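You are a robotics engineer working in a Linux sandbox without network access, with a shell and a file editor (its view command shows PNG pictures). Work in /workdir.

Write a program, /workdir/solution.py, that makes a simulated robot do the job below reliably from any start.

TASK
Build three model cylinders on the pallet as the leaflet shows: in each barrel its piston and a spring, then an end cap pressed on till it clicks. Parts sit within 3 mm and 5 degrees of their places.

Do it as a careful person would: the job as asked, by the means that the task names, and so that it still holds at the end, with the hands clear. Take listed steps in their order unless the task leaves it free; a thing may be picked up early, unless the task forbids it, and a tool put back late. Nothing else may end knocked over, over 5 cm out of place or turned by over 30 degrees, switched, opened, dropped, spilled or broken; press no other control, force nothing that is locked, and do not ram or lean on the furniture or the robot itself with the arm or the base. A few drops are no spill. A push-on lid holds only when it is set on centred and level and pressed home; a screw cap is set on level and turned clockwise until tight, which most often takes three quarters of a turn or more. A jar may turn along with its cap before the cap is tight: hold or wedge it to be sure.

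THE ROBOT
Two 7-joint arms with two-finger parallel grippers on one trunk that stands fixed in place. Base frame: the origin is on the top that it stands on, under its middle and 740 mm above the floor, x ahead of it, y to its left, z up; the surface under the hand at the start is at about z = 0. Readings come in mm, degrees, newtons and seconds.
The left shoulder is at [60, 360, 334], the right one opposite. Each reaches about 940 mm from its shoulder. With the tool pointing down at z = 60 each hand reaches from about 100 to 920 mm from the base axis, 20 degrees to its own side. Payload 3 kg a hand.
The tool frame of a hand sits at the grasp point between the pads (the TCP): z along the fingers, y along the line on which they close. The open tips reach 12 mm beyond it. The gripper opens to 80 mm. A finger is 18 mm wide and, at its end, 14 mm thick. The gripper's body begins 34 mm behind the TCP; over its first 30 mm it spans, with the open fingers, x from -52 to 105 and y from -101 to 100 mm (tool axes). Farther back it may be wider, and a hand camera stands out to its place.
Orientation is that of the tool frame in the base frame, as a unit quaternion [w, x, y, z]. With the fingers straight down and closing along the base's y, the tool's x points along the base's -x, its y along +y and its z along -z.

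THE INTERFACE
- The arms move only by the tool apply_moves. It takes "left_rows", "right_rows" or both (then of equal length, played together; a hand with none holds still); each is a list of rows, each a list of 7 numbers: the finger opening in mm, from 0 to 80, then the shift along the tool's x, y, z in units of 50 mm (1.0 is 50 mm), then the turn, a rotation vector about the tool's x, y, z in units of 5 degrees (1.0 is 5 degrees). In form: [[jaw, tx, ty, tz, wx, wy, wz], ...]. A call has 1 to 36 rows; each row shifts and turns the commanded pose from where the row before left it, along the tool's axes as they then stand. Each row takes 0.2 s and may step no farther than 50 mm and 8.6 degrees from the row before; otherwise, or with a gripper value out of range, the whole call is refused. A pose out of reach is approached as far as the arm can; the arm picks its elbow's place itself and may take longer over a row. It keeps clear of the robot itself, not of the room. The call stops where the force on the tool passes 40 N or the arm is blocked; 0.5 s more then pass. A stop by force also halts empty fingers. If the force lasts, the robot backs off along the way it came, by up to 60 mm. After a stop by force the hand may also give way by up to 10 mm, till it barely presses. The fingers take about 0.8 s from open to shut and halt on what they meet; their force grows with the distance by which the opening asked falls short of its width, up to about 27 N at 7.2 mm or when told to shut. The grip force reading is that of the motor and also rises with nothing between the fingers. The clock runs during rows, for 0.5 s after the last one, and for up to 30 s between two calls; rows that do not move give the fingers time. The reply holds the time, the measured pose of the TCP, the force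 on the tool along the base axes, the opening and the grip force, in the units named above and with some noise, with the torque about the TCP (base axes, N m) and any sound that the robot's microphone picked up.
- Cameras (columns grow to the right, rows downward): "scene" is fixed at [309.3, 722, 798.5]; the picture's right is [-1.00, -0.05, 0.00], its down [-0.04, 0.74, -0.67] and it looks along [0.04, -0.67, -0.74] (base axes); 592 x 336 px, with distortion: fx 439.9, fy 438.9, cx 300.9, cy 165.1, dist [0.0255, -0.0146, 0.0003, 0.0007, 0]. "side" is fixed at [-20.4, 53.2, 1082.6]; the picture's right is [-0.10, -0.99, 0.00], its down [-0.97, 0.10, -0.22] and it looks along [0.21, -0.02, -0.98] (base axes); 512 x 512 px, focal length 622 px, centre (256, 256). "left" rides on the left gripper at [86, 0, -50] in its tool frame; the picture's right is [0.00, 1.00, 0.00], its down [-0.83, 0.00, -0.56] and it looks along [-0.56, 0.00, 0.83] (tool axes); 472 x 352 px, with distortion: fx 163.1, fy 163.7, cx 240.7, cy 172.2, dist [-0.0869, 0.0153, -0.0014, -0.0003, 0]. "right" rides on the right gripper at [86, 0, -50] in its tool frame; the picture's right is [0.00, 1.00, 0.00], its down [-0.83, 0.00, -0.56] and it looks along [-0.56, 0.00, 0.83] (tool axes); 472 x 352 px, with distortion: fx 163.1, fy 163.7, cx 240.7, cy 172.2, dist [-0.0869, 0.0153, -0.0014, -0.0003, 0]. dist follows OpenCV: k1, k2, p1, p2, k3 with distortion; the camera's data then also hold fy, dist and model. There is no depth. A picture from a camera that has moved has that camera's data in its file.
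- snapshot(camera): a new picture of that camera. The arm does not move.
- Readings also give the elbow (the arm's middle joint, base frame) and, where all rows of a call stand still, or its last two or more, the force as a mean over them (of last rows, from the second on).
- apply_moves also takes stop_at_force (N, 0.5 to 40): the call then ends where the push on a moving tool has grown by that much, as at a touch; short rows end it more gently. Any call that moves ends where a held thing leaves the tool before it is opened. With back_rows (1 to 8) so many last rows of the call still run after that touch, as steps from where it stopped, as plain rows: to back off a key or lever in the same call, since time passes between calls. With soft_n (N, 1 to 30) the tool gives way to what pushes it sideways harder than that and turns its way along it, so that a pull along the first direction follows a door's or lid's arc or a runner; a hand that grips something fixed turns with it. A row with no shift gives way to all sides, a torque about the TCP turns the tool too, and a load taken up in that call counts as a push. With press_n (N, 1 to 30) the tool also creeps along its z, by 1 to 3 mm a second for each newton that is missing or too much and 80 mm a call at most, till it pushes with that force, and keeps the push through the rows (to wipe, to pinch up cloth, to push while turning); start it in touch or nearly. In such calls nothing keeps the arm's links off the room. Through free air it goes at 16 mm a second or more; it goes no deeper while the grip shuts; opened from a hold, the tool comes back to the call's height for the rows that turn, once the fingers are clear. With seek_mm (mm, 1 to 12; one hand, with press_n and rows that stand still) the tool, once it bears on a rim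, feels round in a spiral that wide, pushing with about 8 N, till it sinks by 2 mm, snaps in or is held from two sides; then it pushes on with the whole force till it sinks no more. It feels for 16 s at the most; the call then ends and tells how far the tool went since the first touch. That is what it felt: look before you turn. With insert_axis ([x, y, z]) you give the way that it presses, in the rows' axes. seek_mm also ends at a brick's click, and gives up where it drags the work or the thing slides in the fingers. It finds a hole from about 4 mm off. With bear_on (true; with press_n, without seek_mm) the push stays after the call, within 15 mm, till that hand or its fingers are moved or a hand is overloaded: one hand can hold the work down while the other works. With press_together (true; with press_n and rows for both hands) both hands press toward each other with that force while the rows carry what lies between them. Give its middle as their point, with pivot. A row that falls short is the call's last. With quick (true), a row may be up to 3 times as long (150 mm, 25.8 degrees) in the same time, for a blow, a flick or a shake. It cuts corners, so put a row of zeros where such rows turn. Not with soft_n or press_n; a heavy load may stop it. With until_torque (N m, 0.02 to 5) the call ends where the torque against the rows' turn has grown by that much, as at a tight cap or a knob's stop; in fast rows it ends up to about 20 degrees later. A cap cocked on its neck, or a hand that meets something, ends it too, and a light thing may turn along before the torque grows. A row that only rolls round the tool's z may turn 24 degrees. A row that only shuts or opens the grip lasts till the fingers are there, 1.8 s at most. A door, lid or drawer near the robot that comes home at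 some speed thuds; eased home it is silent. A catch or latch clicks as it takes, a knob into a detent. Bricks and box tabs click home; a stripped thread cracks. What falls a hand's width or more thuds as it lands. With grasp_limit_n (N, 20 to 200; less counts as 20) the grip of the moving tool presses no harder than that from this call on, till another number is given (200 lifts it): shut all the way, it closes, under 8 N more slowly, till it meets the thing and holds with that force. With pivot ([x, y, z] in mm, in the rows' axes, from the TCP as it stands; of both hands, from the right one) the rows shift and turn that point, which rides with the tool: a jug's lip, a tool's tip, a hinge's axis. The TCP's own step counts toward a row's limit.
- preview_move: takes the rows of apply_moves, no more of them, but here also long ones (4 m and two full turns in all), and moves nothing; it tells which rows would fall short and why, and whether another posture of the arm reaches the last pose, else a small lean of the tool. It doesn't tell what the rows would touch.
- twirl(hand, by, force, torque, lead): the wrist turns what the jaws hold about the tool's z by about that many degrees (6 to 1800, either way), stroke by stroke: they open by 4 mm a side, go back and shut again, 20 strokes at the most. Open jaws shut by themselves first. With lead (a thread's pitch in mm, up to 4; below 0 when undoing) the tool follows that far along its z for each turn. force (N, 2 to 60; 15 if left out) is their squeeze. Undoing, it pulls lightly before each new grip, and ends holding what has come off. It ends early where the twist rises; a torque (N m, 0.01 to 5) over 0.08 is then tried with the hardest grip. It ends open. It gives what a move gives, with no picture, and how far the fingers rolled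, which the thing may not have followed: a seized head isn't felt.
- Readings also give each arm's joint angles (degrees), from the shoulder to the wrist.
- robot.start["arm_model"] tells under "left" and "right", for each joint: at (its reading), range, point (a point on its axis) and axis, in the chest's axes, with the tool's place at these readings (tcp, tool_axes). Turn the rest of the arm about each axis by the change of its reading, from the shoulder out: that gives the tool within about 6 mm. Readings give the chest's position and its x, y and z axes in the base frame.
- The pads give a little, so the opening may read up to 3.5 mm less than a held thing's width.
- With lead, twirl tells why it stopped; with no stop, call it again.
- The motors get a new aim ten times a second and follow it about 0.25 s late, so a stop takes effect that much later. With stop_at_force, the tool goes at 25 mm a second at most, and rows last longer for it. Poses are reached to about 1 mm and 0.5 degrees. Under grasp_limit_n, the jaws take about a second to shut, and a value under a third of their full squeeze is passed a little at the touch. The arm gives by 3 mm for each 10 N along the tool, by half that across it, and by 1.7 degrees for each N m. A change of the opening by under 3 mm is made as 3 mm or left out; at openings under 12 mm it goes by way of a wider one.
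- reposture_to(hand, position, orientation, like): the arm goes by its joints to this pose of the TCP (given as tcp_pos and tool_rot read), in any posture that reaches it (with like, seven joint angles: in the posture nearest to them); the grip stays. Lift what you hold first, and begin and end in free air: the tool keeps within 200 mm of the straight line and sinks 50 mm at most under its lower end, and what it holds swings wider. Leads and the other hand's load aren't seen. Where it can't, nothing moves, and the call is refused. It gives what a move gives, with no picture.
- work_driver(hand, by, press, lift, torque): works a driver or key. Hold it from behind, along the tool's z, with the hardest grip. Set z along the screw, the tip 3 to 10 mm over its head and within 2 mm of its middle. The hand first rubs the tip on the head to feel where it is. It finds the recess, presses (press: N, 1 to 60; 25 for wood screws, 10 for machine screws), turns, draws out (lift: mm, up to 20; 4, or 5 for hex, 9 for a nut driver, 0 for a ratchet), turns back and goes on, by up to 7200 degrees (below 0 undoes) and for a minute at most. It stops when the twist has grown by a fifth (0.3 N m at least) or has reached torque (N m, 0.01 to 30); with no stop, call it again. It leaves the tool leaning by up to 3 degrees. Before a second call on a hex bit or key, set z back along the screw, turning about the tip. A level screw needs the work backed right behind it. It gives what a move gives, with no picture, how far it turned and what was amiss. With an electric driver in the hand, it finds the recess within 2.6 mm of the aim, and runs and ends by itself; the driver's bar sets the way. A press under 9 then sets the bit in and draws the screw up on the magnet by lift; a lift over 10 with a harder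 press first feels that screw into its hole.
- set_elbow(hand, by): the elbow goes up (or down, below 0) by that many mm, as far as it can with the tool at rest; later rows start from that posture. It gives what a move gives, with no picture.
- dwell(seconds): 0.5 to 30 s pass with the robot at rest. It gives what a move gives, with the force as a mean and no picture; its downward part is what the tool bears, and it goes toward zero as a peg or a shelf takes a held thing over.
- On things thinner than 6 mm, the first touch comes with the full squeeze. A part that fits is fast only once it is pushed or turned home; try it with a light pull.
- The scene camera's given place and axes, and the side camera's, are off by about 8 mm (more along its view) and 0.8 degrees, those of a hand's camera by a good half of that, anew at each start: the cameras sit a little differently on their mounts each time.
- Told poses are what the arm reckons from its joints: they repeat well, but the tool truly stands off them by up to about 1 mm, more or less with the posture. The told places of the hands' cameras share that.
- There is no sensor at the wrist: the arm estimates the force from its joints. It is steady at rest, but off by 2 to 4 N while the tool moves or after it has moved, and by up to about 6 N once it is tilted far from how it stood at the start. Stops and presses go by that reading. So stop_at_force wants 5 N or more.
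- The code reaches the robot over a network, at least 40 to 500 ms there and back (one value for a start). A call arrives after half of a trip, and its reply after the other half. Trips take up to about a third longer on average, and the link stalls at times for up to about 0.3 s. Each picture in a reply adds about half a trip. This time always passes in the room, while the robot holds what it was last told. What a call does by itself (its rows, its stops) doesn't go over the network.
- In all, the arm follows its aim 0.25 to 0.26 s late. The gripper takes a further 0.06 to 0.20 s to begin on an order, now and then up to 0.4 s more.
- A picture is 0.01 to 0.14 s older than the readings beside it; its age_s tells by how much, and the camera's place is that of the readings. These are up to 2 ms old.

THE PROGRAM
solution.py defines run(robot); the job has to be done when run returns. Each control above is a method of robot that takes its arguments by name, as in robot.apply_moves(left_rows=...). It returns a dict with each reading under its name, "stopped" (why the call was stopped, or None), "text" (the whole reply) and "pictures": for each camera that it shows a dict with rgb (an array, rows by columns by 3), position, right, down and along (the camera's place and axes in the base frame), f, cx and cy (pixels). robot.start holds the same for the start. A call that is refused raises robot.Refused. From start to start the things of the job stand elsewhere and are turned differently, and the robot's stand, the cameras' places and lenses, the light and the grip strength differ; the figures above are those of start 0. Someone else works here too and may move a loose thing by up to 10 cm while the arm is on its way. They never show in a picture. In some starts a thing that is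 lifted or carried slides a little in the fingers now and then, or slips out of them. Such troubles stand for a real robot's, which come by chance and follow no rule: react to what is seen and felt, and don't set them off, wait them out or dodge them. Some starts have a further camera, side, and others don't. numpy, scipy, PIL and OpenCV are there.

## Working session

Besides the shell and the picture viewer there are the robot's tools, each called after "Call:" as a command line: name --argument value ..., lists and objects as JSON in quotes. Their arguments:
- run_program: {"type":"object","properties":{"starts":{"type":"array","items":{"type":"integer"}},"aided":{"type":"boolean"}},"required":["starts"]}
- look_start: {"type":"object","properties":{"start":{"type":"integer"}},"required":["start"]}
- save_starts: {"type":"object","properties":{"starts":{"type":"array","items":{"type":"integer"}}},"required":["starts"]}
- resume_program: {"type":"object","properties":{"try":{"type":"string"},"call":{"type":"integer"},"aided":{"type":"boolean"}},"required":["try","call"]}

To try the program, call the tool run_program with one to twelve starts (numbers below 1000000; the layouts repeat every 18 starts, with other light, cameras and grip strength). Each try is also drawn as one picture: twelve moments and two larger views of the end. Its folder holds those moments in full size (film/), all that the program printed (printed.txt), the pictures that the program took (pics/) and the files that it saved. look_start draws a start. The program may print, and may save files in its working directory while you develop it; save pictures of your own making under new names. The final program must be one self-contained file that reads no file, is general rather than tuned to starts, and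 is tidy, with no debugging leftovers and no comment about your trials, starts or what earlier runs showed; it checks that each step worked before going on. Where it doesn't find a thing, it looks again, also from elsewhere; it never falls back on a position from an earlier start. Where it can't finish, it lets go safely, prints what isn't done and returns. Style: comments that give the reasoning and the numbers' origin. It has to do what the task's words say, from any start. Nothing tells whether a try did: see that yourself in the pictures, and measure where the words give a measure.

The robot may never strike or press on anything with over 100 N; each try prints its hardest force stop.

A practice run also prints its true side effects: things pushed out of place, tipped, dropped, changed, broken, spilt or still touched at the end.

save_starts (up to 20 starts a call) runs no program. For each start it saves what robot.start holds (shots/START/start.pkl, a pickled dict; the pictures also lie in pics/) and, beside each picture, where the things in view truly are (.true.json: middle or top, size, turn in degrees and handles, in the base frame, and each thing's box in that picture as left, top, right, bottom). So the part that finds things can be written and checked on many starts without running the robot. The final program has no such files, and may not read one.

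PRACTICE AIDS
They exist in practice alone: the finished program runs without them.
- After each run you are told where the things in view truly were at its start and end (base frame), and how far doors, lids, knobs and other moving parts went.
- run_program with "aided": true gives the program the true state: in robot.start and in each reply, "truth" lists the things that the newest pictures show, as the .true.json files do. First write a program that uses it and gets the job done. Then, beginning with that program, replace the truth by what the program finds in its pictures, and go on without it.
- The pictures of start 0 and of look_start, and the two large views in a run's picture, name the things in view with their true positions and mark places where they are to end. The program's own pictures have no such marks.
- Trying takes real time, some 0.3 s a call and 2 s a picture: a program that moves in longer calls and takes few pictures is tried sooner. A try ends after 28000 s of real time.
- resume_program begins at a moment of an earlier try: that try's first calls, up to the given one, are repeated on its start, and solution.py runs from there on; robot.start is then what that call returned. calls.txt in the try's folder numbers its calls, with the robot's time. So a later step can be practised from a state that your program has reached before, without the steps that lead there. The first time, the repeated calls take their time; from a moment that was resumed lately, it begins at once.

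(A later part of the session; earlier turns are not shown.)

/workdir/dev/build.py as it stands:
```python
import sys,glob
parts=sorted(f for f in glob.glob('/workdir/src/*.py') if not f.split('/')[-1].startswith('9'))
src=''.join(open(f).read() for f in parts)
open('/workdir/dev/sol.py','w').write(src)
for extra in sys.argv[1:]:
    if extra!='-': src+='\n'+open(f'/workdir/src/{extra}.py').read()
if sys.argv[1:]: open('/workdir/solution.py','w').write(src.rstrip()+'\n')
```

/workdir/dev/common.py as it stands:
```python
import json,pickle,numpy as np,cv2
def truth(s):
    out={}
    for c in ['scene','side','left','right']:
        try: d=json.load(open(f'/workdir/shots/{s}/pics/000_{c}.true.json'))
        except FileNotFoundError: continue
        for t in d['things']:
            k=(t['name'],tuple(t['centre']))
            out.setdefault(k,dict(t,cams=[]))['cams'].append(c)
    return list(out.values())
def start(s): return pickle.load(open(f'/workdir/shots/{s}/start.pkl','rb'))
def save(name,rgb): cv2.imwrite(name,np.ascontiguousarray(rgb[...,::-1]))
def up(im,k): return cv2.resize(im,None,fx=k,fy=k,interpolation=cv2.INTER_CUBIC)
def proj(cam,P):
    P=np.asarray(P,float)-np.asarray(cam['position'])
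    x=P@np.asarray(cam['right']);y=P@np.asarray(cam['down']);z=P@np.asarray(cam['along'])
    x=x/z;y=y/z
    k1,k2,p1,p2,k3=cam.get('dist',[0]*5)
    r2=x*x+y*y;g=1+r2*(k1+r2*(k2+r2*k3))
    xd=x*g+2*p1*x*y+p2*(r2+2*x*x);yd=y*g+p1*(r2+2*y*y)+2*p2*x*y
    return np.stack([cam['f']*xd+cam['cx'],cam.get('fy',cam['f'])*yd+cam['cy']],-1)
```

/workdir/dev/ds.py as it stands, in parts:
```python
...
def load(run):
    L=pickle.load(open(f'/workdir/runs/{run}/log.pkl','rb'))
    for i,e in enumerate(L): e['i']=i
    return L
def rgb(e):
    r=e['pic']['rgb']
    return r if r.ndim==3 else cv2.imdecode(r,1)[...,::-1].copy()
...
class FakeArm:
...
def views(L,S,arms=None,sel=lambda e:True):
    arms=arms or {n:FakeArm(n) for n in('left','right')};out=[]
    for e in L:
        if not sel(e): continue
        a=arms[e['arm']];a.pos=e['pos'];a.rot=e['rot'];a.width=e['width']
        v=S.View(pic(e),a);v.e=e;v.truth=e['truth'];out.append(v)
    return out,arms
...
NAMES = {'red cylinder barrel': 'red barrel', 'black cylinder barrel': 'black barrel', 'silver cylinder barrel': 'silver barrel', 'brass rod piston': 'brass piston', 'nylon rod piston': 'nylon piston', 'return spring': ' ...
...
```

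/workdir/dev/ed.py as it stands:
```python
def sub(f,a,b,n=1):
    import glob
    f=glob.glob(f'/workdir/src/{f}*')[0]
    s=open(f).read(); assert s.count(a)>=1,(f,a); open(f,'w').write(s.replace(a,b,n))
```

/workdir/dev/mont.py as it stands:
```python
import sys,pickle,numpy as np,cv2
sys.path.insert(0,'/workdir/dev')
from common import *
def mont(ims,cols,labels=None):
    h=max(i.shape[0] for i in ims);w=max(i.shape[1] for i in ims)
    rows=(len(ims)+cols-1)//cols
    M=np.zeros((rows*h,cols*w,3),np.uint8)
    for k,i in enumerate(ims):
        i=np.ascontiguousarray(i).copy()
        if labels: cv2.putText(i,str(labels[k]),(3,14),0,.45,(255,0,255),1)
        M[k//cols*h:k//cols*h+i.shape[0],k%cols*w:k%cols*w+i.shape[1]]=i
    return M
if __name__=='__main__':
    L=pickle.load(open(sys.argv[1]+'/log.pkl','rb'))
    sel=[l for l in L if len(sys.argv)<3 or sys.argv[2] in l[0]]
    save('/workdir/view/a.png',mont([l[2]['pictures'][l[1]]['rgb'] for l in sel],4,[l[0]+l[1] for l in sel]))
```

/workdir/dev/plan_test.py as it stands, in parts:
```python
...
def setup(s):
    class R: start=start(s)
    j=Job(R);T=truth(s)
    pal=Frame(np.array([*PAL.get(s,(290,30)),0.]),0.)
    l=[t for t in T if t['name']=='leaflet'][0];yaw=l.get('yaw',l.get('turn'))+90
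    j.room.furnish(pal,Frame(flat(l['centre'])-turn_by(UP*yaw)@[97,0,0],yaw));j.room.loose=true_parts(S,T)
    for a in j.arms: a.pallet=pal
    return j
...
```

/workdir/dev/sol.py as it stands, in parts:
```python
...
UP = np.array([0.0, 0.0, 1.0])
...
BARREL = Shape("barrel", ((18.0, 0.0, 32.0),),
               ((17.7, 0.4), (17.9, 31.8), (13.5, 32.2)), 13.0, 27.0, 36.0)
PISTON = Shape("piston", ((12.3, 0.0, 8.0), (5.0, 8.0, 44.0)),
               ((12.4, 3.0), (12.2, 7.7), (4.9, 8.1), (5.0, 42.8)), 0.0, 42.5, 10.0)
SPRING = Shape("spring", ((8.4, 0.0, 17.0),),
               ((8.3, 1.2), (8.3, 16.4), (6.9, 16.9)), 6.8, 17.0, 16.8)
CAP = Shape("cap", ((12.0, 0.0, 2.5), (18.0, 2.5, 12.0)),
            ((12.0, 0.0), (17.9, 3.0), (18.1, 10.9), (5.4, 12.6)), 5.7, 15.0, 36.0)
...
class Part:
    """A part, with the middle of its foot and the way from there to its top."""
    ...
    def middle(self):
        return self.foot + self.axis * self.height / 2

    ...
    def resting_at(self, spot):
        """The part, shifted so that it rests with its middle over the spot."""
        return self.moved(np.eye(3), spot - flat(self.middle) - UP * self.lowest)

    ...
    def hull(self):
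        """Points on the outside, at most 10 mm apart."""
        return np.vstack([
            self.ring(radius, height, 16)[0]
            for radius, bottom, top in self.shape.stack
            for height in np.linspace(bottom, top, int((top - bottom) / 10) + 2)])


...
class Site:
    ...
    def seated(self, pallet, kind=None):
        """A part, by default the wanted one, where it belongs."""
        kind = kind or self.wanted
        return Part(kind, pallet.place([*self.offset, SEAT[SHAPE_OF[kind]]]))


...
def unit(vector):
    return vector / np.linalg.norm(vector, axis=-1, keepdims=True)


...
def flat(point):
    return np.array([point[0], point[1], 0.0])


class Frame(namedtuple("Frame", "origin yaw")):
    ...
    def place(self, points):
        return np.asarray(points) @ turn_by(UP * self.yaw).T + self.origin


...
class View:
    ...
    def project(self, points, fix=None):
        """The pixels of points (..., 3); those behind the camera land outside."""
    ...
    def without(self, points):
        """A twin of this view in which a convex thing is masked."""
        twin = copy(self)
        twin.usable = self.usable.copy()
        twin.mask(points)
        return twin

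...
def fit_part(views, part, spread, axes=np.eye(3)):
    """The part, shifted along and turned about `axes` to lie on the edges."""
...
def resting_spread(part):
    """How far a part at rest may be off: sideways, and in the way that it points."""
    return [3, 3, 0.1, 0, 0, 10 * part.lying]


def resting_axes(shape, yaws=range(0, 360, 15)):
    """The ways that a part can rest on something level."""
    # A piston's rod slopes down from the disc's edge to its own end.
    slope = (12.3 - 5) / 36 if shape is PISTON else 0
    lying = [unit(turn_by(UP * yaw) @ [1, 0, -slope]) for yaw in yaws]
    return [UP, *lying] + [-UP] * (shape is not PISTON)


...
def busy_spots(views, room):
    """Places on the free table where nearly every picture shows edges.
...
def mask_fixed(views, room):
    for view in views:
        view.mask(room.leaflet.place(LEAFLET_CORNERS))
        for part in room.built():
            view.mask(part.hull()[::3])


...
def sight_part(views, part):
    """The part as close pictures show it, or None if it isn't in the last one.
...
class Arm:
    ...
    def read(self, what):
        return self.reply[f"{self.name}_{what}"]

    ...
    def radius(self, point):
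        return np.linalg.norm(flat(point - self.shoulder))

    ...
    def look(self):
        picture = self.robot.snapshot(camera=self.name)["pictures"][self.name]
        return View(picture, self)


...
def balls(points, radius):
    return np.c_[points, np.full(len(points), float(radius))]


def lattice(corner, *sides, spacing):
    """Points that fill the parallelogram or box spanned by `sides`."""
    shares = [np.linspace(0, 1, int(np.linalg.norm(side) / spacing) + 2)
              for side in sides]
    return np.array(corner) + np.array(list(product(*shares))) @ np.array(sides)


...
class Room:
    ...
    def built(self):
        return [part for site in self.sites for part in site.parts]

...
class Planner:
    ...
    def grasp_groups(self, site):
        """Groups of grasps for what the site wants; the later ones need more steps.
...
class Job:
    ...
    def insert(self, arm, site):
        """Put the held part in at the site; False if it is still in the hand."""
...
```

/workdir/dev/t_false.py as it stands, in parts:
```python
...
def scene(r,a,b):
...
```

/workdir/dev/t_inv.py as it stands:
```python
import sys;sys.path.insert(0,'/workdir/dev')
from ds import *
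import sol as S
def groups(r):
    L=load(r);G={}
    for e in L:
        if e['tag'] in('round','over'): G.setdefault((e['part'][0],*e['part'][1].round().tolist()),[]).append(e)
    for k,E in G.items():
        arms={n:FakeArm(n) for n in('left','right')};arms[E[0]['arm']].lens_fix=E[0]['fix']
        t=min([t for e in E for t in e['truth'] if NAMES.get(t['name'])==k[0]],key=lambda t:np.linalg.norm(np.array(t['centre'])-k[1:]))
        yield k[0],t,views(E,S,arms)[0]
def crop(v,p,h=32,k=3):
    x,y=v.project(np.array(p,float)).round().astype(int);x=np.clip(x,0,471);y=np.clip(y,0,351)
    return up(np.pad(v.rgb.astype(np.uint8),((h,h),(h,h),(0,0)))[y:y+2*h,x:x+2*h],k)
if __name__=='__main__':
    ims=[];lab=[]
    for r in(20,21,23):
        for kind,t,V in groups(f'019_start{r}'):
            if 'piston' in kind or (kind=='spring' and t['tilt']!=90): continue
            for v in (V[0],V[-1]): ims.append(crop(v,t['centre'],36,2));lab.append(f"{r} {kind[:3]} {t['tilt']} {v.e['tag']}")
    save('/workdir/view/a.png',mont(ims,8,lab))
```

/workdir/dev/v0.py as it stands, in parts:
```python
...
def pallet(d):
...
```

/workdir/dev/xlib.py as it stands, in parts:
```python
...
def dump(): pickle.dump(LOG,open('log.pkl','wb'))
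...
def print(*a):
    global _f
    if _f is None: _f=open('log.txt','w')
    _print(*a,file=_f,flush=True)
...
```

```bash
cd /workdir && python3 dev/ds.py 023_start53 36,37,38,64 2 1.5; for s in 43 45 46; do dev/E "023_start$s" 'EVENT|examine|put_down|real|release' 150 | grep -v "EVENT recover\|EVENT lost\|EVENT .'heard: thud"; done
```

```text
== 023_start43
[278] EVENT DROPPED brass piston [319.5 -22.3 146.9]
[354] examine brass piston [376. -36.2 9.4] [-0.7 -0.7 -0.2] views 86 7 -> [376. -36.6 9.3] [-0.7 -0.7 -0.2] 0.73 err [-1. 0.4 0.3] tilt 102
[404] put_down brass piston -142.82
[407] EVENT stopped in row 26 (left hand): the held thing left the tool; the commanded pose is now the ['heard: thud']
[411] EVENT reposture
[493] examine brass piston [499.6 -224.6 9.4] [0.3 -0.9 -0.2] views 119 10 -> [500. -224.9 9.4] [0.3 -0.9 -0.2] 0.84 err [-0. 0.1 0.4] tilt 102
[504] put_down brass piston -177.32
[508] release pitch 0.13 [441.1 -157.3 15.5]
[531] examine brass piston [440. -155.2 9.3] [0.3 -0.9 -0.2] views 132 7 -> [439.4 -159.8 9.3] [0.4 -0.9 -0.2] 0.88 err [0.4 -0.8 0.3] tilt 102
[541] put_down brass piston 72.5
[546] release pitch 60.06 [506.4 -265.9 30.1]
[563] examine brass piston [506.7 -258.6 22. ] [0. 0. 1.] views 141 5 -> [507.2 -265.8 22. ] [0. 0. 1.] 1.33 err [0.2 0.2 -0. ] tilt 0
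[708] EVENT stopped in row 5 (left hand): the force on the tool passed its limit at 40 N (the readings ['heard: snap']
[801] EVENT DROPPED cap [403. 0.3 149.3]
[877] examine cap [396.2 -7.6 18. ] [1. 0.2 0. ] views 200 7 -> [398.5 -7.3 18.1] [-1. -0.2 0. ] 1.23 err [1.5 -0.3 0.1] tilt 90
[896] put_down cap 119.06
[900] release pitch 29.85 [442.2 -156.3 17.2]
[923] examine cap [440. -155.2 18. ] [-1. 0.3 0. ] views 211 7 -> [440.1 -156.1 18. ] [-1. 0.3 0. ] 1.18 err [2.1 -1.1 0. ] tilt 90
[937] put_down cap 61.15
[941] release pitch -30.23 [470.6 -188.4 18.6]
[958] examine cap [473.3 -189.7 18. ] [-1. 0.3 0. ] views 220 5 -> [474.7 -189.5 18. ] [-0.9 0.3 0. ] 1.3 err [1.7 -0.5 0. ] tilt 90
[968] put_down cap 60.74
[972] release pitch -29.99 [375.6 -120.7 17.7]
[996] examine cap [373.3 -120.7 18. ] [1. -0.3 0. ] views 227 7 -> [373.8 -120.8 18. ] [-1. 0.2 0. ] 1.31 err [-0.2 0.2 0. ] tilt 90
[1025] put_down cap 36.66
[1029] release pitch 14.93 [440.8 -153.6 18.8]
[1053] examine cap [440. -155.2 18. ] [-0.3 1. 0. ] views 241 7 -> [440.6 -154.5 17.9] [-0.4 0.9 0. ] 1.15 err [-0.4 0.5 -0.1] tilt 90
[1067] put_down cap 60.89
[1070] EVENT DROPPED cap [419. -107.8 149.5]
[1148] examine cap [425.1 -150.2 6.1] [0. 0. 1.] views 266 7 -> [425.5 -150.8 6.1] [0. 0. 1.] 1.64 err [0.5 -0.8 0.1] tilt 0
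[1187] real 2037.54 cpu 240.14
== 023_start45
[139] EVENT stopped in row 4 (right hand): the held thing left the tool; the commanded pose is now the ['heard: thud']
[215] examine red barrel [404.9 256.4 16.1] [0. 0. 1.] views 55 7 -> [405.2 256.4 16.2] [-0. -0. 1.] 1.53 err [0.2 -0.6 0.2] tilt 0
[230] EVENT stopped in row 3 (right hand): the held thing left the tool; the commanded pose is now the []
[312] examine red barrel [458.3 246. 15.9] [0. 0. 1.] views 81 9 -> [457.1 245.3 17.8] [-1. 0.2 0. ] 1.36 err [0.1 -0.7 -0.2] tilt 90
[338] put_down red barrel 60.87
[341] EVENT DROPPED red barrel [395.1 172. 150.4]
[417] examine red barrel [389.6 172.4 16. ] [0. 0. 1.] views 111 7 -> [389.8 172. 15.9] [0. 0. 1.] 1.56 err [-0.2 -1. -0.1] tilt 0
[435] EVENT DROPPED red barrel [322.2 245.6 150.5]
[518] examine cap [307.6 474.6 6.2] [0. 0. 1.] views 137 6 -> [308.3 474.8 6.1] [0. 0. 1.] 1.64 err [0.3 -1.2 0.1] tilt 0
[570] examine red barrel [364.1 440.5 16.1] [0. 0. 1.] views 143 10 -> [363.8 439.2 17.9] [-0.3 -1. 0. ] 1.38 err [-0.2 -0.8 -0.1] tilt 90
[581] EVENT DROPPED red barrel [381.8 442.1 97.3]
[657] examine spring [506.2 458. 8.6] [0. 0. 1.] views 172 5 -> [507.2 457.8 8.5] [0. 0. 1.] 0.78 err [0.2 -1.2 -0.5] tilt 0
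[678] examine red barrel [338.5 452.6 18. ] [0.8 0.6 0. ] views 177 7 -> [339.3 452.6 17.9] [-0.8 -0.6 0. ] 1.33 err [0.3 -0.4 -0.1] tilt 91
[689] put_down red barrel -60.5
[692] EVENT DROPPED red barrel [468.7 429.3 118.7]
[773] examine red barrel [448.1 443.1 16.1] [0. 0. 1.] views 203 7 -> [450.6 441.6 18. ] [-0. 1. 0.] 1.39 err [-0.4 -1.4 0. ] tilt 90
[784] put_down red barrel -90.04
[788] release pitch -0.09 [440.9 362.8 17.1]
[813] examine red barrel [440. 362.1 18. ] [0.3 1. 0. ] views 213 7 -> [447.7 359.6 17.9] [-0.3 -0.9 0. ] 1.41 err [-0.3 -1.4 -0.1] tilt 90
[825] put_down red barrel -148.77
[830] release pitch -0.29 [440.4 464.3 17.6]
[856] examine red barrel [440. 465.5 18. ] [0.3 -1. 0. ] views 223 7 -> [437.5 462.8 17.9] [-0.3 0.9 0. ] 1.44 err [0.5 -1.2 -0.1] tilt 90
[866] put_down red barrel 61.29
[870] release pitch 54.36 [410.1 -19.9 21.4]
[887] examine red barrel [406.7 -17.2 16. ] [0. 0. 1.] views 232 5 -> [410.3 -19.5 16. ] [-0. -0. 1.] 1.49 err [-0.7 -0.5 -0. ] tilt 0
[933] EVENT stopped in row 7 (right hand): the held thing left the tool; the commanded pose is now the ['heard: thud']
[1011] examine black barrel [311.6 -10.1 16.1] [0. 0. 1.] views 262 7 -> [311.3 -10.4 16.1] [-0. -0. 1.] 1.55 err [0.3 -0.4 0.1] tilt 0
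[1026] EVENT slid black barrel [-0. -0.8 3.8] [0. -0. -1.] err [0.1 -1.1 -0.1] tilt 0
[1082] EVENT stopped in row 3 (right hand): the held thing left the tool; the commanded pose is now the []
[1159] examine brass piston [385.6 301. 9.2] [0.7 -0.7 -0.2] views 300 7 -> [386. 300.5 9.2] [0.7 -0.7 -0.2] 0.97 err [0. -0.5 0.2] tilt 102
[1170] put_down brass piston -165.37
[1174] release pitch 14.7 [441.2 394.1 16.4]
[1197] examine brass piston [440. 396.6 9.3] [-0. -1. -0.2] views 310 7 -> [440.1 392.5 9.2] [-0. -1. -0.2] 0.8 err [0.1 -1.5 0.2] tilt 102
[1211] EVENT stopped in row 3 (right hand): the held thing left the tool; the commanded pose is now the []
[1287] examine brass piston [425.3 343.9 9.3] [-0.3 -0.9 -0.2] views 335 7 -> [425.7 343.6 9.3] [-0.3 -0.9 -0.2] 0.72 err [0.7 -1.4 0.3] tilt 102
[1333] put_down brass piston 72.38
[1337] release pitch 59.75 [283.3 -54. 27.1]
[1360] examine brass piston [273.3 -51.7 22. ] [0. 0. 1.] views 350 7 -> [281.7 -52.5 21.9] [0. 0. 1.] 1.28 err [0.7 0.5 -0.1] tilt 0
[1388] EVENT not seated brass piston 0.4 err [1.1 -0. 0. ] tilt 0
[1391] EVENT not seated brass piston 0.42 err [1.1 -0. 0. ] tilt 0
[1536] EVENT stopped in row 3 (left hand): the held thing left the tool; the commanded pose is now the ['heard: thud']
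[1612] examine brass piston [400.3 87.5 9.3] [0.6 0.8 -0.2] views 419 7 -> [401. 87.7 9.3] [0.6 0.8 -0.2] 1.0 err [1. 0.7 0.3] tilt 102
[1701] put_down brass piston -83.43
[1705] release pitch 21.51 [436.9 294.7 21.2]
[1731] examine brass piston [440. 293.1 9.3] [-1. 0. -0.2] views 444 8 -> [439.6 294.8 9.3] [-0.8 0.6 -0.2] 0.71 err [0.6 0.8 0.3] tilt 102
[1741] put_down brass piston 72.79
[1745] release pitch 59.91 [282.2 -53.5 28.2]
[1768] examine brass piston [273.3 -51.7 22. ] [0. 0. 1.] views 454 7 -> [281.1 -52.5 21.9] [0. 0. 1.] 1.29 err [0.1 0.5 -0.1] tilt 0
[2014] real 3324.5 cpu 588.12
== 023_start46
[302] EVENT unseen spring [414.6 166.2 8.4] err [8.6 88.2 -0.6] tilt 0
[374] examine spring [406.6 78.7 8.4] [0. 0. 1.] views 90 6 -> [405.5 78.3 8.4] [0. 0. 1.] 0.95 err [-0.5 0.3 -0.6] tilt 0
[472] put_down spring -28.8
[476] release pitch -29.09 [371.2 -326.4 21.1]
[493] examine spring [373.3 -327.6 8.5] [0. 0. 1.] views 110 5 -> [375. -329.7 8.5] [0. 0. 1.] 0.85 err [1. -0.7 -0.5] tilt 0
[510] EVENT DROPPED spring [318.3 -23.3 122.2]
[587] examine spring [396.9 -23.4 8.5] [0. 0. 1.] views 135 7 -> [395.8 -23.7 8.5] [0. 0. 1.] 0.93 err [-0.2 0.3 -0.5] tilt 0
[601] EVENT DROPPED spring [395.4 -12.2 149.8]
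[678] examine spring [397.6 -12.2 8.5] [0. 0. 1.] views 161 7 -> [398. -13.2 8.5] [0. 0. 1.] 0.81 err [1. -0.2 -0.5] tilt 0
[822] real 1187.88 cpu 92.46
```

View /workdir/view/a.png

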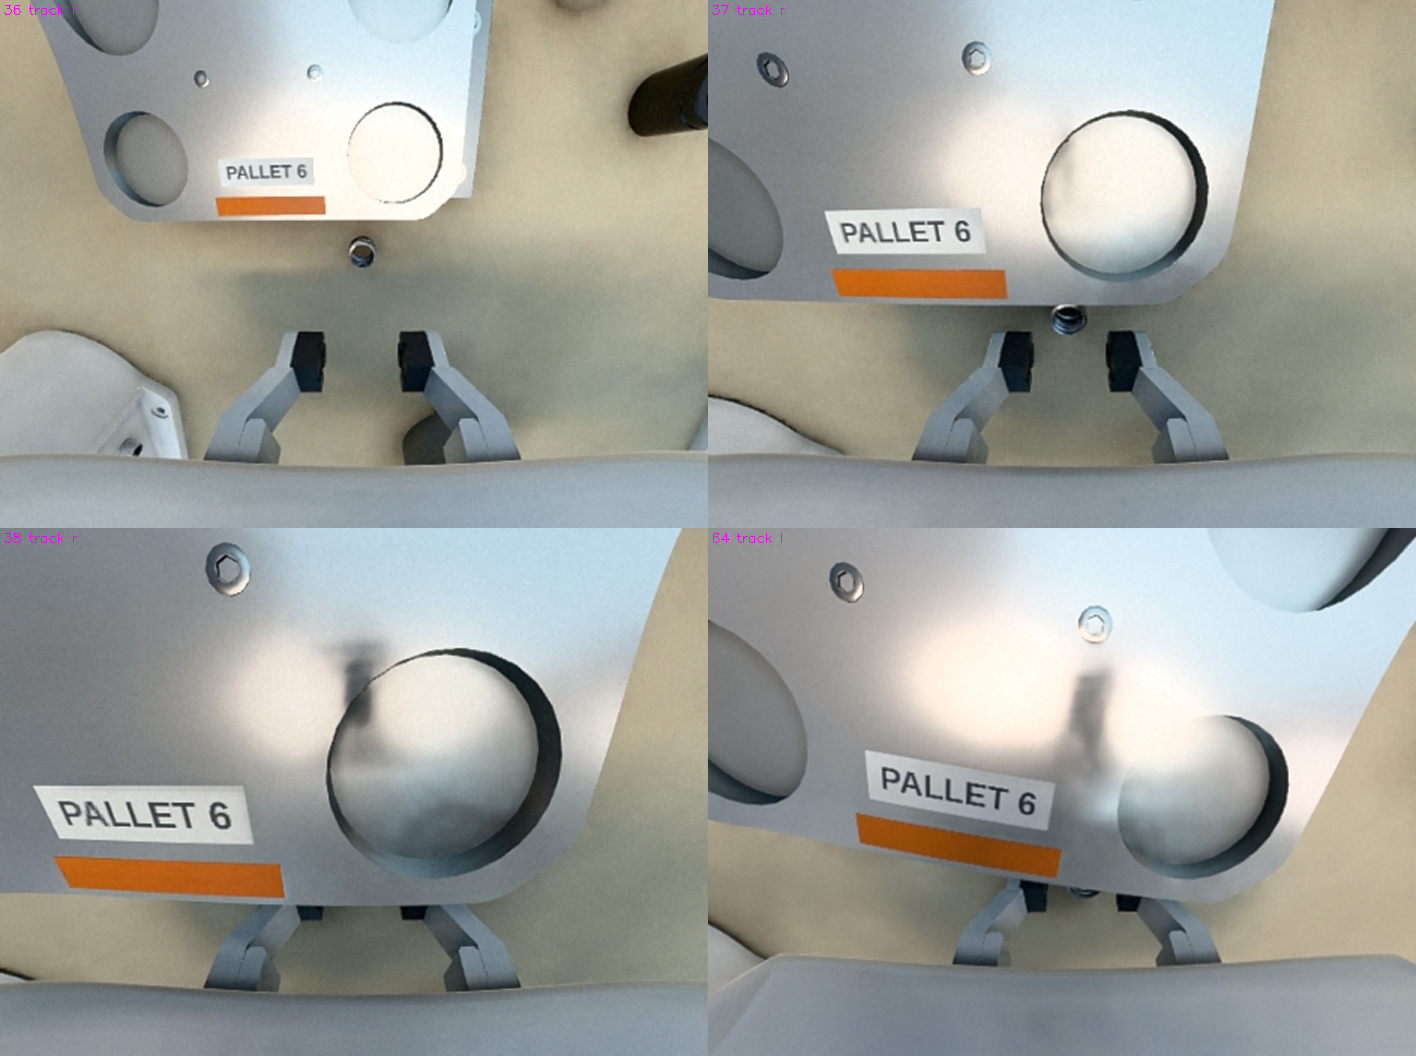

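```bash
cd /workdir && python3 - <<'E'
import sys; sys.path.insert(0,'dev')
from ds import *
L=load('023_start53')
for e in L[346:372]:
    print(e['i'],e['tag'],e['arm'],e['pos'].round(),[ (t['name'],t['centre']) for t in e['truth'] if t['centre'][1]>600])
print({t['name']:(t['centre'],t['size']) for e in L for t in e['truth'] if t['name'] not in NAMES})
E
ls runs/023_start53/film | head -20
```

```text
346 track left [288. 396.  75.] []
347 track left [301. 419.  39.] []
348 track left [286. 393.  17.] []
349 search left [455. 421. 219.] [('return spring', [301.0, 682.0, 9.0])]
350 search left [357. 458. 219.] [('return spring', [301.0, 682.0, 9.0])]
351 search left [292. 585. 220.] [('return spring', [301.0, 682.0, 9.0])]
352 search left [322. 195. 219.] [('return spring', [301.0, 682.0, 9.0])]
353 search left [455. 219. 219.] [('return spring', [301.0, 682.0, 9.0])]
354 search left [453.   8. 221.] [('return spring', [301.0, 682.0, 9.0])]
355 search left [284.  21. 220.] [('return spring', [301.0, 682.0, 9.0])]
356 search left [242.  -9. 220.] [('return spring', [301.0, 682.0, 9.0])]
357 search right [ 456. -420.  220.] [('return spring', [301.0, 682.0, 9.0])]
358 search right [ 357. -458.  220.] [('return spring', [301.0, 682.0, 9.0])]
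359 search right [ 291. -584.  220.] [('return spring', [301.0, 682.0, 9.0])]
360 search right [ 321. -195.  217.] [('return spring', [301.0, 682.0, 9.0])]
361 search right [ 456. -221.  219.] [('return spring', [301.0, 682.0, 9.0])]
362 search right [454.  -7. 219.] [('return spring', [301.0, 682.0, 9.0])]
363 search right [283. -22. 219.] [('return spring', [301.0, 682.0, 9.0])]
364 search right [242.   9. 220.] [('return spring', [301.0, 682.0, 9.0])]
365 search left [497. 584. 220.] [('return spring', [301.0, 682.0, 9.0])]
366 search left [246. 614. 219.] [('return spring', [301.0, 682.0, 9.0])]
367 search left [400. 330. 219.] [('return spring', [301.0, 682.0, 9.0])]
368 search left [506. 265. 220.] [('return spring', [301.0, 682.0, 9.0])]
369 search left [369. 118. 219.] [('return spring', [301.0, 682.0, 9.0])]
370 search left [230. 130. 219.] [('return spring', [301.0, 682.0, 9.0])]
371 search left [220. -50. 219.] [('return spring', [301.0, 682.0, 9.0])]
00_0s.png
01_53s.png
02_132s.png
03_238s.png
04_370s.png
05_585s.png
06_922s.png
07_1137s.png
08_1404s.png
09_1728s.png
10_2364s.png
11_2672s.pngTraceback (most recent call last):
  File "<stdin>", line 6, in <module>
KeyError: 'size'
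```

```bash
cd /workdir && python3 - <<'E'
import sys; sys.path.insert(0,'dev')
from ds import *
from mont import mont
L=load('023_start53');ims=[rgb(L[i]) for i in(351,365,359)]
import glob
for r in('023_start43','023_start44','023_start45','023_start46','023_start47','022_start37'):
    L=load(r);ims.append(rgb([e for e in L if e['tag']=='search' and e['pos'][1]>560][0]))
save('view/a.png',mont(ims,3,list('abcdefghi')))
E
```

```text
(no output)
```

View /workdir/view/a.png

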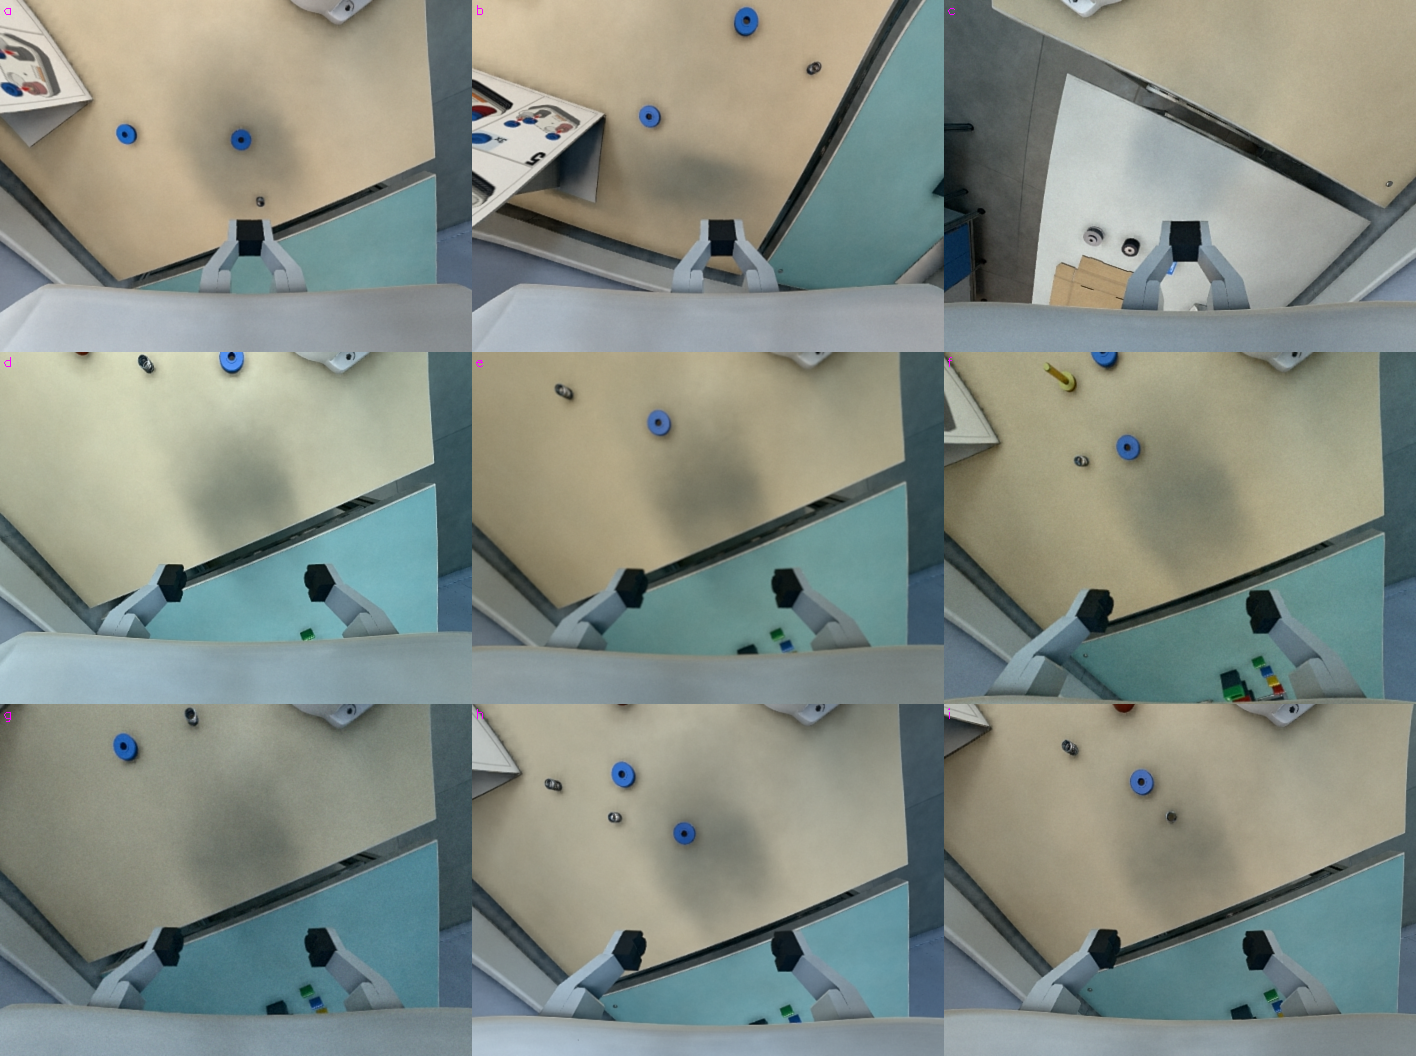

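```bash
cd /workdir && python3 - <<'E'
import sys; sys.path.insert(0,'dev')
from ed import sub
sub('40','''    def obstacles(self, but=()):
        hulls = [balls(part.hull(), 1.5) for part in self.loose + self.built()
                 if part not in but]
        return np.vstack([self.robot, self.fixtures, *hulls])
''','''    def things(self, but=()):
        hulls = [balls(part.hull(), 1.5) for part in self.loose + self.built()
                 if part not in but]
        return np.vstack([self.fixtures, *hulls])

    def obstacles(self, but=()):
        return np.vstack([self.robot, self.things(but)])

    def hides(self, part, eye):
        """Whether something stands between the eye and the part's middle."""
        others = self.things(but=[part])
        ray = lattice(eye, part.middle - eye, spacing=3)
        return (cdist(others[:, :3], ray) - others[:, 3:]).min() < 2
''')
sub('00','''from scipy.optimize import least_squares
''','''from scipy.optimize import least_squares
from scipy.spatial.distance import cdist
''')
sub('50','''        views.append(arm.look())
        seen = sight_part(views, part)
''','''        view = arm.look()
        if self.room.hides(part, view.eye):
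            return True
        views.append(view)
        seen = sight_part(views, part)
''')
sub('20','''    across = np.arange(-660, 660, 3.0)
    places = np.stack(np.meshgrid(np.arange(-40, 630, 3.0), across, 8.0), -1)[:, :, 0]
''','''    across = np.arange(-810, 810, 3.0)
    places = np.stack(np.meshgrid(np.arange(-40, 690, 3.0), across, 8.0), -1)[:, :, 0]
''')
sub('20','''initial=-700) + 12)''','''initial=-810) + 12)''')
sub('20','''initial=700) - 12)''','''initial=810) - 12)''')
E
python3 dev/build.py; cat dev/t_scan.py; cat dev/t_false.py
```

```text
from t_inv import *
from t_false import scene
import time
for spec in sys.argv[1:]:
    r,a=spec.split(':');a=int(a);V,room,P=scene(r,a,a+15);L=load(r)
    arms={v.arm.name:v.arm for v in V};room.first_views=V if a==20 else views(L[20:36],S,arms)[0]
    if 'x' in r: pass
    t0=time.time()
    # pretend that one built spring is missing
    for site in room.sites:
        if len(site.parts)==3: site.parts.pop();break
    scan=S.Scan(V,room);T=[t for v in V for t in v.truth];out=[]
    for p in scan.candidates():
        c=[t for t in T if NAMES.get(t['name'])==p.kind];d=min([np.linalg.norm(p.middle-t['centre']) for t in c],default=99)
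        if d<6: room.loose.append(p)
        if d>=6 or p.kind=='silver barrel': out.append(f"{p.kind} {p.middle.round()} {p.axis.round(1)} d{d:.0f} {S.close_merit(V,p):.2f}")
    print(spec,len(scan.fresh),out,dict(room.missing()),round(time.time()-t0),flush=True)
"""best false merits in the fallen and pallet passes, per kind"""
import sys;sys.path.insert(0,'/workdir/dev')
from ds import *
import sol as S,time
def scene(r,a,b):
    L=load(r);arms={n:FakeArm(n) for n in('left','right')}
    for e in L[a:b+1]: arms[e['arm']].lens_fix=e['fix']
    V,_=views(L[a:b+1],S,arms)
    for x in arms.values(): x.shoulder=np.array([60,360*x.side,334.])
    room=S.Room(list(arms.values()))
    T=[t for e in L[a:b+1] for t in e['truth']]
    import re
    txt=open(f'/workdir/runs/{r}/log.txt').read()
    cams=[np.array(list(map(float,m.split()))) for m in re.findall(r'STEP camera \d+ \[[^]]*\] \[([^]]*)\]',txt)]
    lf=re.findall(r'STEP leaflet \(array\(\[([^]]*)\]\), ([-\d.]+)\)',txt)[-1]
    room.furnish(S.Frame(np.mean(cams,0),0.),S.Frame(np.array(list(map(float,lf[0].split(',')))),float(lf[1])))
    P=true_parts(S,T)
    for site in room.sites:
        c=room.pallet.place([*site.offset,0])
        for p in sorted(P,key=lambda p:p.foot[2]):
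            if np.linalg.norm((p.foot-c)[:2])<5 and p.foot[2]>40: site.parts.append(p)
    return V,room,[p for p in P if p not in room.built()]
if __name__=='__main__':
  for spec in sys.argv[1:]:
    r,a,b=spec.split(':');V,room,P=scene(r,int(a),int(b));t=time.time()
    for view in V:
        view.mask(room.leaflet.place(S.LEAFLET_CORNERS))
        for part in room.built(): view.mask(part.hull()[::3])
    on=[v.without(room.pallet.place(S.PALLET_CORNERS)) for v in V]
    spots=S.busy_spots(on,room);print(spec,len(spots),'spots',len(P),'loose')
    for nm,seen,places,ax in(('fallen',on,spots,S.fallen_axes),('pallet',V,S.pallet_spots(room.pallet),lambda sh:[S.UP,*S.fallen_axes(sh)])):
        out=[]
        for kind in('black barrel','silver barrel','nylon piston','brass piston','spring','cap'):
            R=[S.identify(seen,sp,[kind],ax) for sp in places if all(np.linalg.norm(S.flat(sp-p.middle))>22 for p in P)]
            R=[(m,p) for m,p in R if p and (p.lowest>5 or room.is_table(p.middle)) and all(np.linalg.norm(p.middle-o.middle)>18 for o in P+room.built())]
            if R: m,p=max(R,key=S.first);out.append(f'{kind[:8]} {m:.2f}'+(f' {p.middle.round()} {p.axis.round(1)}' if m>0.42 else ''))
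        print('  ',nm,'; '.join(out),round(time.time()-t),flush=True)
```

```bash
cd /workdir && cat > dev/t_spots.py <<'E'
from t_false import *
import glob,re
for r in sorted(glob.glob('/workdir/runs/02[23]*')):
    r=r.split('/')[-1]
    txt=open(f'/workdir/runs/{r}/log.txt').read()
    A=[int(a) for a in re.findall(r'STEP search from view (\d+)',txt)]
    if not A: continue
    for a in ([A[0]] if r!='023_start53' else [A[0],349]):
        V,room,P=scene(r,a,a+15)
        S.mask_fixed(V,room)
        on=[v.without(room.pallet.place(S.PALLET_CORNERS)) for v in V]
        sp=S.busy_spots(on,room)
        false=[s[:2].astype(int).tolist() for s in sp if min(np.linalg.norm(S.flat(s-p.middle)) for p in P)>20]
        missed=[(p.kind,p.middle) for p in P if min(np.linalg.norm(S.flat(s-p.middle)) for s in sp)>15]
        print(r,a,len(sp),'false',len(false),false[:9],'missed',missed)
E
cd dev && python3 t_spots.py
```

```text
022_start37 20 67 false 50 [[689, -528], [671, -495], [689, -453], [689, -393], [689, -375], [689, -339], [689, -231], [65, -192], [566, -177]] missed [('red barrel', array([267., 322.,  16.])), ('black barrel', array([  90., -179.,   16.])), ('cap', array([377., 153.,   6.])), ('cap', array([295., 438.,   6.]))]
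022_start38 20 46 false 28 [[251, -228], [626, -144], [584, -135], [566, -132], [545, -126], [494, -114], [254, -75], [290, -75], [464, -60]] missed [('red barrel', array([423., 102.,  16.])), ('silver barrel', array([ 254., -251.,   16.])), ('cap', array([174., 377.,   6.]))]
022_start39 20 47 false 29 [[557, -132], [593, -129], [677, -120], [506, -93], [293, -78], [254, -75], [326, -75], [503, -69], [500, -33]] missed [('red barrel', array([303., 184.,  16.])), ('black barrel', array([395., -84.,  16.])), ('cap', array([ 362., -274.,    6.]))]
022_start40 20 46 false 28 [[434, -252], [527, -168], [635, -168], [671, -159], [461, -111], [461, -93], [272, -78], [299, -78], [323, -75]] missed [('silver barrel', array([ 436., -274.,   16.])), ('cap', array([404., 111.,   6.])), ('cap', array([249., 479.,   6.]))]
022_start41 20 42 false 25 [[509, -210], [542, -207], [575, -207], [443, -162], [443, -141], [443, -114], [263, -75], [290, -75], [323, -75]] missed [('red barrel', array([170., 167.,  16.])), ('black barrel', array([ 464., -262.,   16.])), ('cap', array([201., 289.,   6.])), ('cap', array([405., 382.,   6.])), ('cap', array([ 375., -178.,    6.]))]
022_start42 27 58 false 39 [[689, -624], [668, -597], [689, -564], [689, -531], [689, -501], [689, -483], [689, -366], [17, -198], [497, -192]] missed [('red barrel', array([ 92., 159.,  16.])), ('black barrel', array([ 129., -106.,   16.])), ('cap', array([405., 322.,   6.]))]
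023_start43 20 36 false 19 [[242, -315], [608, -258], [551, -228], [536, -171], [521, -120], [299, -78], [257, -75], [509, -72], [350, -9]] missed [('black barrel', array([ 249., -335.,   16.])), ('cap', array([216., 298.,   6.])), ('cap', array([211., 371.,   6.])), ('cap', array([ 399., -290.,    6.]))]
023_start44 20 47 false 30 [[281, -300], [605, -246], [578, -240], [527, -228], [503, -222], [464, -210], [446, -165], [452, -135], [293, -78]] missed [('silver barrel', array([ 284., -323.,   16.])), ('cap', array([223., 270.,   6.])), ('cap', array([307., 428.,   6.]))]
023_start45 20 57 false 40 [[305, -489], [341, -489], [380, -489], [419, -489], [566, -489], [689, -489], [239, -198], [602, -102], [557, -96]] missed [('black barrel', array([300., -44.,  16.])), ('silver barrel', array([ 236., -218.,   16.])), ('cap', array([291., 326.,   6.])), ('cap', array([323., 453.,   6.])), ('cap', array([ 301., -150.,    6.]))]
023_start46 20 41 false 24 [[536, -216], [572, -210], [638, -207], [485, -177], [482, -108], [287, -78], [314, -78], [476, -39], [233, -3]] missed [('red barrel', array([119.,  86.,  16.])), ('black barrel', array([ 406., -364.,   16.])), ('silver barrel', array([ 242., -234.,   16.])), ('cap', array([266., 251.,   6.])), ('cap', array([378., 337.,   6.])), ('cap', array([ 307., -407.,    6.]))]
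023_start47 20 52 false 35 [[347, -489], [377, -489], [404, -489], [539, -489], [689, -489], [140, -210], [614, -132], [554, -129], [578, -129]] missed [('red barrel', array([299., 295.,  16.])), ('black barrel', array([ 157., -199.,   16.])), ('cap', array([355., 396.,   6.])), ('cap', array([309., 519.,   6.])), ('cap', array([295., -24.,   6.]))]
023_start53 20 46 false 28 [[689, -489], [602, -63], [518, -57], [539, -57], [566, -57], [488, -30], [257, 24], [302, 24], [485, 27]] missed [('cap', array([ 397., -117.,    6.]))]
023_start53 349 39 false 32 [[689, -489], [515, -57], [608, -57], [659, -57], [485, -24], [257, 24], [323, 24], [230, 48], [485, 54]] missed [('cap', array([ 397., -117.,    6.]))]
```

```bash
cd /workdir && python3 - <<'E'
import sys; sys.path.insert(0,'dev')
from ed import sub
sub('20','np.arange(-40, 690, 3.0)','np.arange(-40, 660, 3.0)')
sub('20','''The table's sides, 550 mm off or more,''','''The table's sides, 480 mm off or more,''')
sub('20','''np.abs(across) > 500''','''np.abs(across) > 470''')
E
python3 dev/build.py; cat > dev/t_cover.py <<'E'
"""which share of fallen / moved parts gets a grasp"""
from plan_test import *
mode,seed,count=sys.argv[1],int(sys.argv[2]),int(sys.argv[3])
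rng=np.random.default_rng(seed);J={s:setup(s) for s in range(18)};L0={s:list(J[s].room.loose) for s in J}
def pallet_gap(room,p):
    h=(p.hull()-room.pallet.origin);d=np.minimum(np.linalg.norm(np.maximum(np.abs(h[:,:2])-[55,80],0),axis=1)+100*(h[:,2]<14),np.linalg.norm(np.maximum(np.abs(h[:,:2])-[50,100],0),axis=1))
    return d.min()
def fits(room,p):
    h=p.hull()
    if pallet_gap(room,p)<0.5: return False
    if min(np.linalg.norm(h[:,:2]-c,axis=1).min()-r for c,r in(((60,360),72),((60,-360),72),((0,0),48)))<0: return False
    o=room.things();return (cdist(o[:,:3],h)-o[:,3:]).min()>1 and p.middle[0]>-30
res=[];t0=time.time()
while len(res)<count:
    s=int(rng.integers(18));j=J[s];room=j.room;room.loose=list(L0[s]);n=int(rng.integers(12))
    for site in room.sites: site.parts=[]
    for k in range(n+1):
        site=room.sites[k%3];c=[p for p in room.loose if p.kind==site.wanted];part=c[rng.integers(len(c))];room.loose.remove(part)
        if k<n: site.parts.append(site.seated(room.pallet))
    a=rng.uniform(0,2*np.pi);d=np.array([np.cos(a),np.sin(a),0])
    if mode=='move': spot=flat(part.foot)+d*rng.uniform(50,100);axis=UP
    else:
        u=np.clip(rng.uniform(-.4,1.2),0,1);spot=flat(part.foot)*(1-u)+u*flat(site.seated(room.pallet).foot)
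        axis=resting_axes(part.shape,[rng.uniform(0,360)])[1]
        if rng.random()>{BARREL:.5,PISTON:.85,SPRING:.15,CAP:.15}[part.shape]: axis=UP;spot+=d*rng.uniform(0,60)
        else: spot+=d*rng.uniform(20,200 if part.shape is not PISTON else 100)
    p=Part(part.kind,spot,axis).resting_at(spot)
    if not fits(room,p): continue
    room.loose=[q for q in room.loose if q.kind!=p.kind]+[p]
    if (cdist(room.obstacles(but=[p])[len(room.robot):][:,:2],[spot[:2]]).min()>110 and min(a.radius(spot) for a in j.arms)>260 and np.linalg.norm(spot)>220): res.append(-1);continue
    j.planner.hemmed_in=lambda:[]
    k=next((k for k,g in enumerate(j.planner.grasp_groups(site)) if g),None);res.append(k)
    if k is None:
        o=room.things(but=[p])
        print(s,n,p.kind,p.middle.round(),p.axis.round(1),'rel pallet',(p.middle-room.pallet.origin)[:2].round(),'gap',round(pallet_gap(room,p)),'thing',round((cdist(o[:,:3],p.hull())-o[:,3:]).min()),flush=True)
        pickle.dump((s,p.kind,p.foot,p.axis,[(q.kind,q.foot) for q in room.loose[:-1]],n),open('/workdir/dev/hard.pkl','ab'))
print(mode,Counter(res),round(time.time()-t0))
E
cd dev; rm -f hard.pkl; export OMP_NUM_THREADS=1 OPENBLAS_NUM_THREADS=1; (timeout 560 python3 t_cover.py fall 1 250 > c1.txt 2>&1 &) ; timeout 560 python3 t_cover.py move 2 300 > c2.txt 2>&1; sleep 5; cat c1.txt c2.txt
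```

```text
13 3 brass piston [114.  -7.   9.] [ 1.  -0.2 -0.2] rel pallet [-176.   13.] gap 103 thing 90
9 8 spring [217.  72.   8.] [0. 0. 1.] rel pallet [-73. -58.] gap 10 thing 13
6 2 silver barrel [499.  74.  18.] [0.9 0.4 0. ] rel pallet [259.  94.] gap 184 thing 10
5 5 brass piston [93. -9.  9.] [ 0.1  1.  -0.2] rel pallet [-197.  -39.] gap 133 thing 135
13 3 brass piston [113.  -0.   9.] [ 0.6  0.8 -0.2] rel pallet [-177.   20.] gap 110 thing 98
12 1 black barrel [559. -58.  18.] [-0.9  0.5  0. ] rel pallet [269. -38.] gap 191 thing 32
17 8 spring [220.  85.   8.] [0. 0. 1.] rel pallet [-70. -45.] gap 7 thing 10
8 7 spring [216. -36.   8.] [0. 0. 1.] rel pallet [-74. -66.] gap 10 thing 14
16 3 brass piston [97. 41.  9.] [ 0.9  0.4 -0.2] rel pallet [-193.   61.] gap 122 thing 120
7 10 cap [146. 402.   6.] [0. 0. 1.] rel pallet [-144.  372.] gap 270 thing 268
15 6 spring [122. 433.   8.] [0. 0. 1.] rel pallet [-168.  453.] gap 364 thing 236
1 4 nylon piston [87. -1. 22.] [0. 0. 1.] rel pallet [-153.  -81.] gap 90 thing 18
7 9 cap [149. 313.   6.] [0. 0. 1.] rel pallet [-141.  283.] gap 186 thing 185
13 5 brass piston [ 22. -59.  22.] [0. 0. 1.] rel pallet [-268.  -39.] gap 206 thing 150
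3 10 cap [518. 316.   6.] [0. 0. 1.] rel pallet [228. 286.] gap 240 thing 5
13 3 brass piston [ 61. -24.  22.] [0. 0. 1.] rel pallet [-229.   -4.] gap 167 thing 127
0 7 spring [538. -11.   8.] [0. 0. 1.] rel pallet [248. -41.] gap 184 thing 15
move Counter({10: 195, -1: 50, 11: 24, 13: 10, None: 8, 15: 5, 16: 4, 17: 3, 22: 1}) 403
```

```bash
cd /workdir && cat > dev/t_dir.py <<'E'
import sys,glob,re;sys.path.insert(0,'/workdir/dev')
from ds import *
import sol as S
from sol import *
from mont import mont
def cases():
    for f in sorted(glob.glob('/workdir/runs/02*/log.txt')):
        r=f.split('/')[-2];L=None
        for m in re.finditer(r'STEP examine (\w+ barrel|cap) \[[^]]*\] \[[^]]*\] views (\d+) (\d+) -> \[([^]]*)\] \[([^]]*)\].*tilt (\d+)',open(f).read()):
            if not 60<int(m[6])<120 or int(m[3])<4: continue
            L=L or load(r);a=int(m[2]);E=L[a:a+int(m[3])];arms={n:FakeArm(n) for n in('left','right')}
            for e in E: arms[e['arm']].lens_fix=e['fix']
            V,_=views(E,S,arms);mid=np.array(m[4].split(),float);ax=unit(np.array(m[5].split(),float))
            p=Part(m[1],mid,ax);p.foot=mid-ax*p.height/2;p=fit_part(V,p,resting_spread(p))
            yield r,a,V,p
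if __name__=='__main__':
    ims=[];lab=[]
    for k,(r,a,V,p) in enumerate(cases()):
        print(k,r,a,p.kind,p.axis,V[0].truth and [(t['yaw'],t['tilt']) for t in V[0].truth if np.linalg.norm(t['centre']-p.middle)<8])
        V=sorted(V,key=lambda v:unit(v.eye-p.middle)@p.axis)
        for v in (V[0],V[-1]):
            c=v.project(p.middle).round().astype(int);im=np.pad(v.rgb.astype(np.uint8),((40,40),(40,40),(0,0)))[c[1]+5:c[1]+75,c[0]+5:c[0]+75]
            im=up(im,2.5);q=(v.project(p.middle+p.axis*24)-c+35.5)*2.5;cv2.circle(im,tuple(q.round().astype(int).tolist()),3,(0,255,0),-1)
            ims.append(im);lab.append(f'{k} {unit(v.eye-p.middle)@p.axis:.2f}')
    save('/workdir/view/a.png',mont(ims,8,lab))
E
cd dev; python3 t_dir.py
```

```text
0 023_start43 200 cap [-0.98 -0.21  0.  ] [(102.0, 90)]
1 023_start43 211 cap [-0.95  0.3   0.  ] [(72.0, 90)]
2 023_start43 220 cap [-0.94  0.35  0.  ] [(70.0, 90)]
3 023_start43 227 cap [-0.98  0.2   0.  ] [(-101.0, 90)]
4 023_start43 241 cap [-0.35  0.94  0.  ] [(-160.0, 90)]
5 023_start44 55 red barrel [0.77 0.64 0.  ] [(129.0, 90)]
6 023_start44 168 silver barrel [-0.71 -0.7   0.  ] [(-46.0, 90)]
7 023_start44 178 silver barrel [ 0.94 -0.35  0.  ] [(70.0, 90)]
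8 023_start45 81 red barrel [-0.97  0.22  0.  ] [(77.0, 90)]
9 023_start45 143 red barrel [-0.27 -0.96  0.  ] [(164.0, 90)]
10 023_start45 177 red barrel [-0.77 -0.63  0.  ] [(-52.0, 91)]
11 023_start45 203 red barrel [-0.03  1.    0.  ] [(1.0, 90)]
12 023_start45 213 red barrel [-0.34 -0.94  0.  ] [(-20.0, 90)]
13 023_start45 223 red barrel [-0.34  0.94  0.  ] [(20.0, 90)]
```

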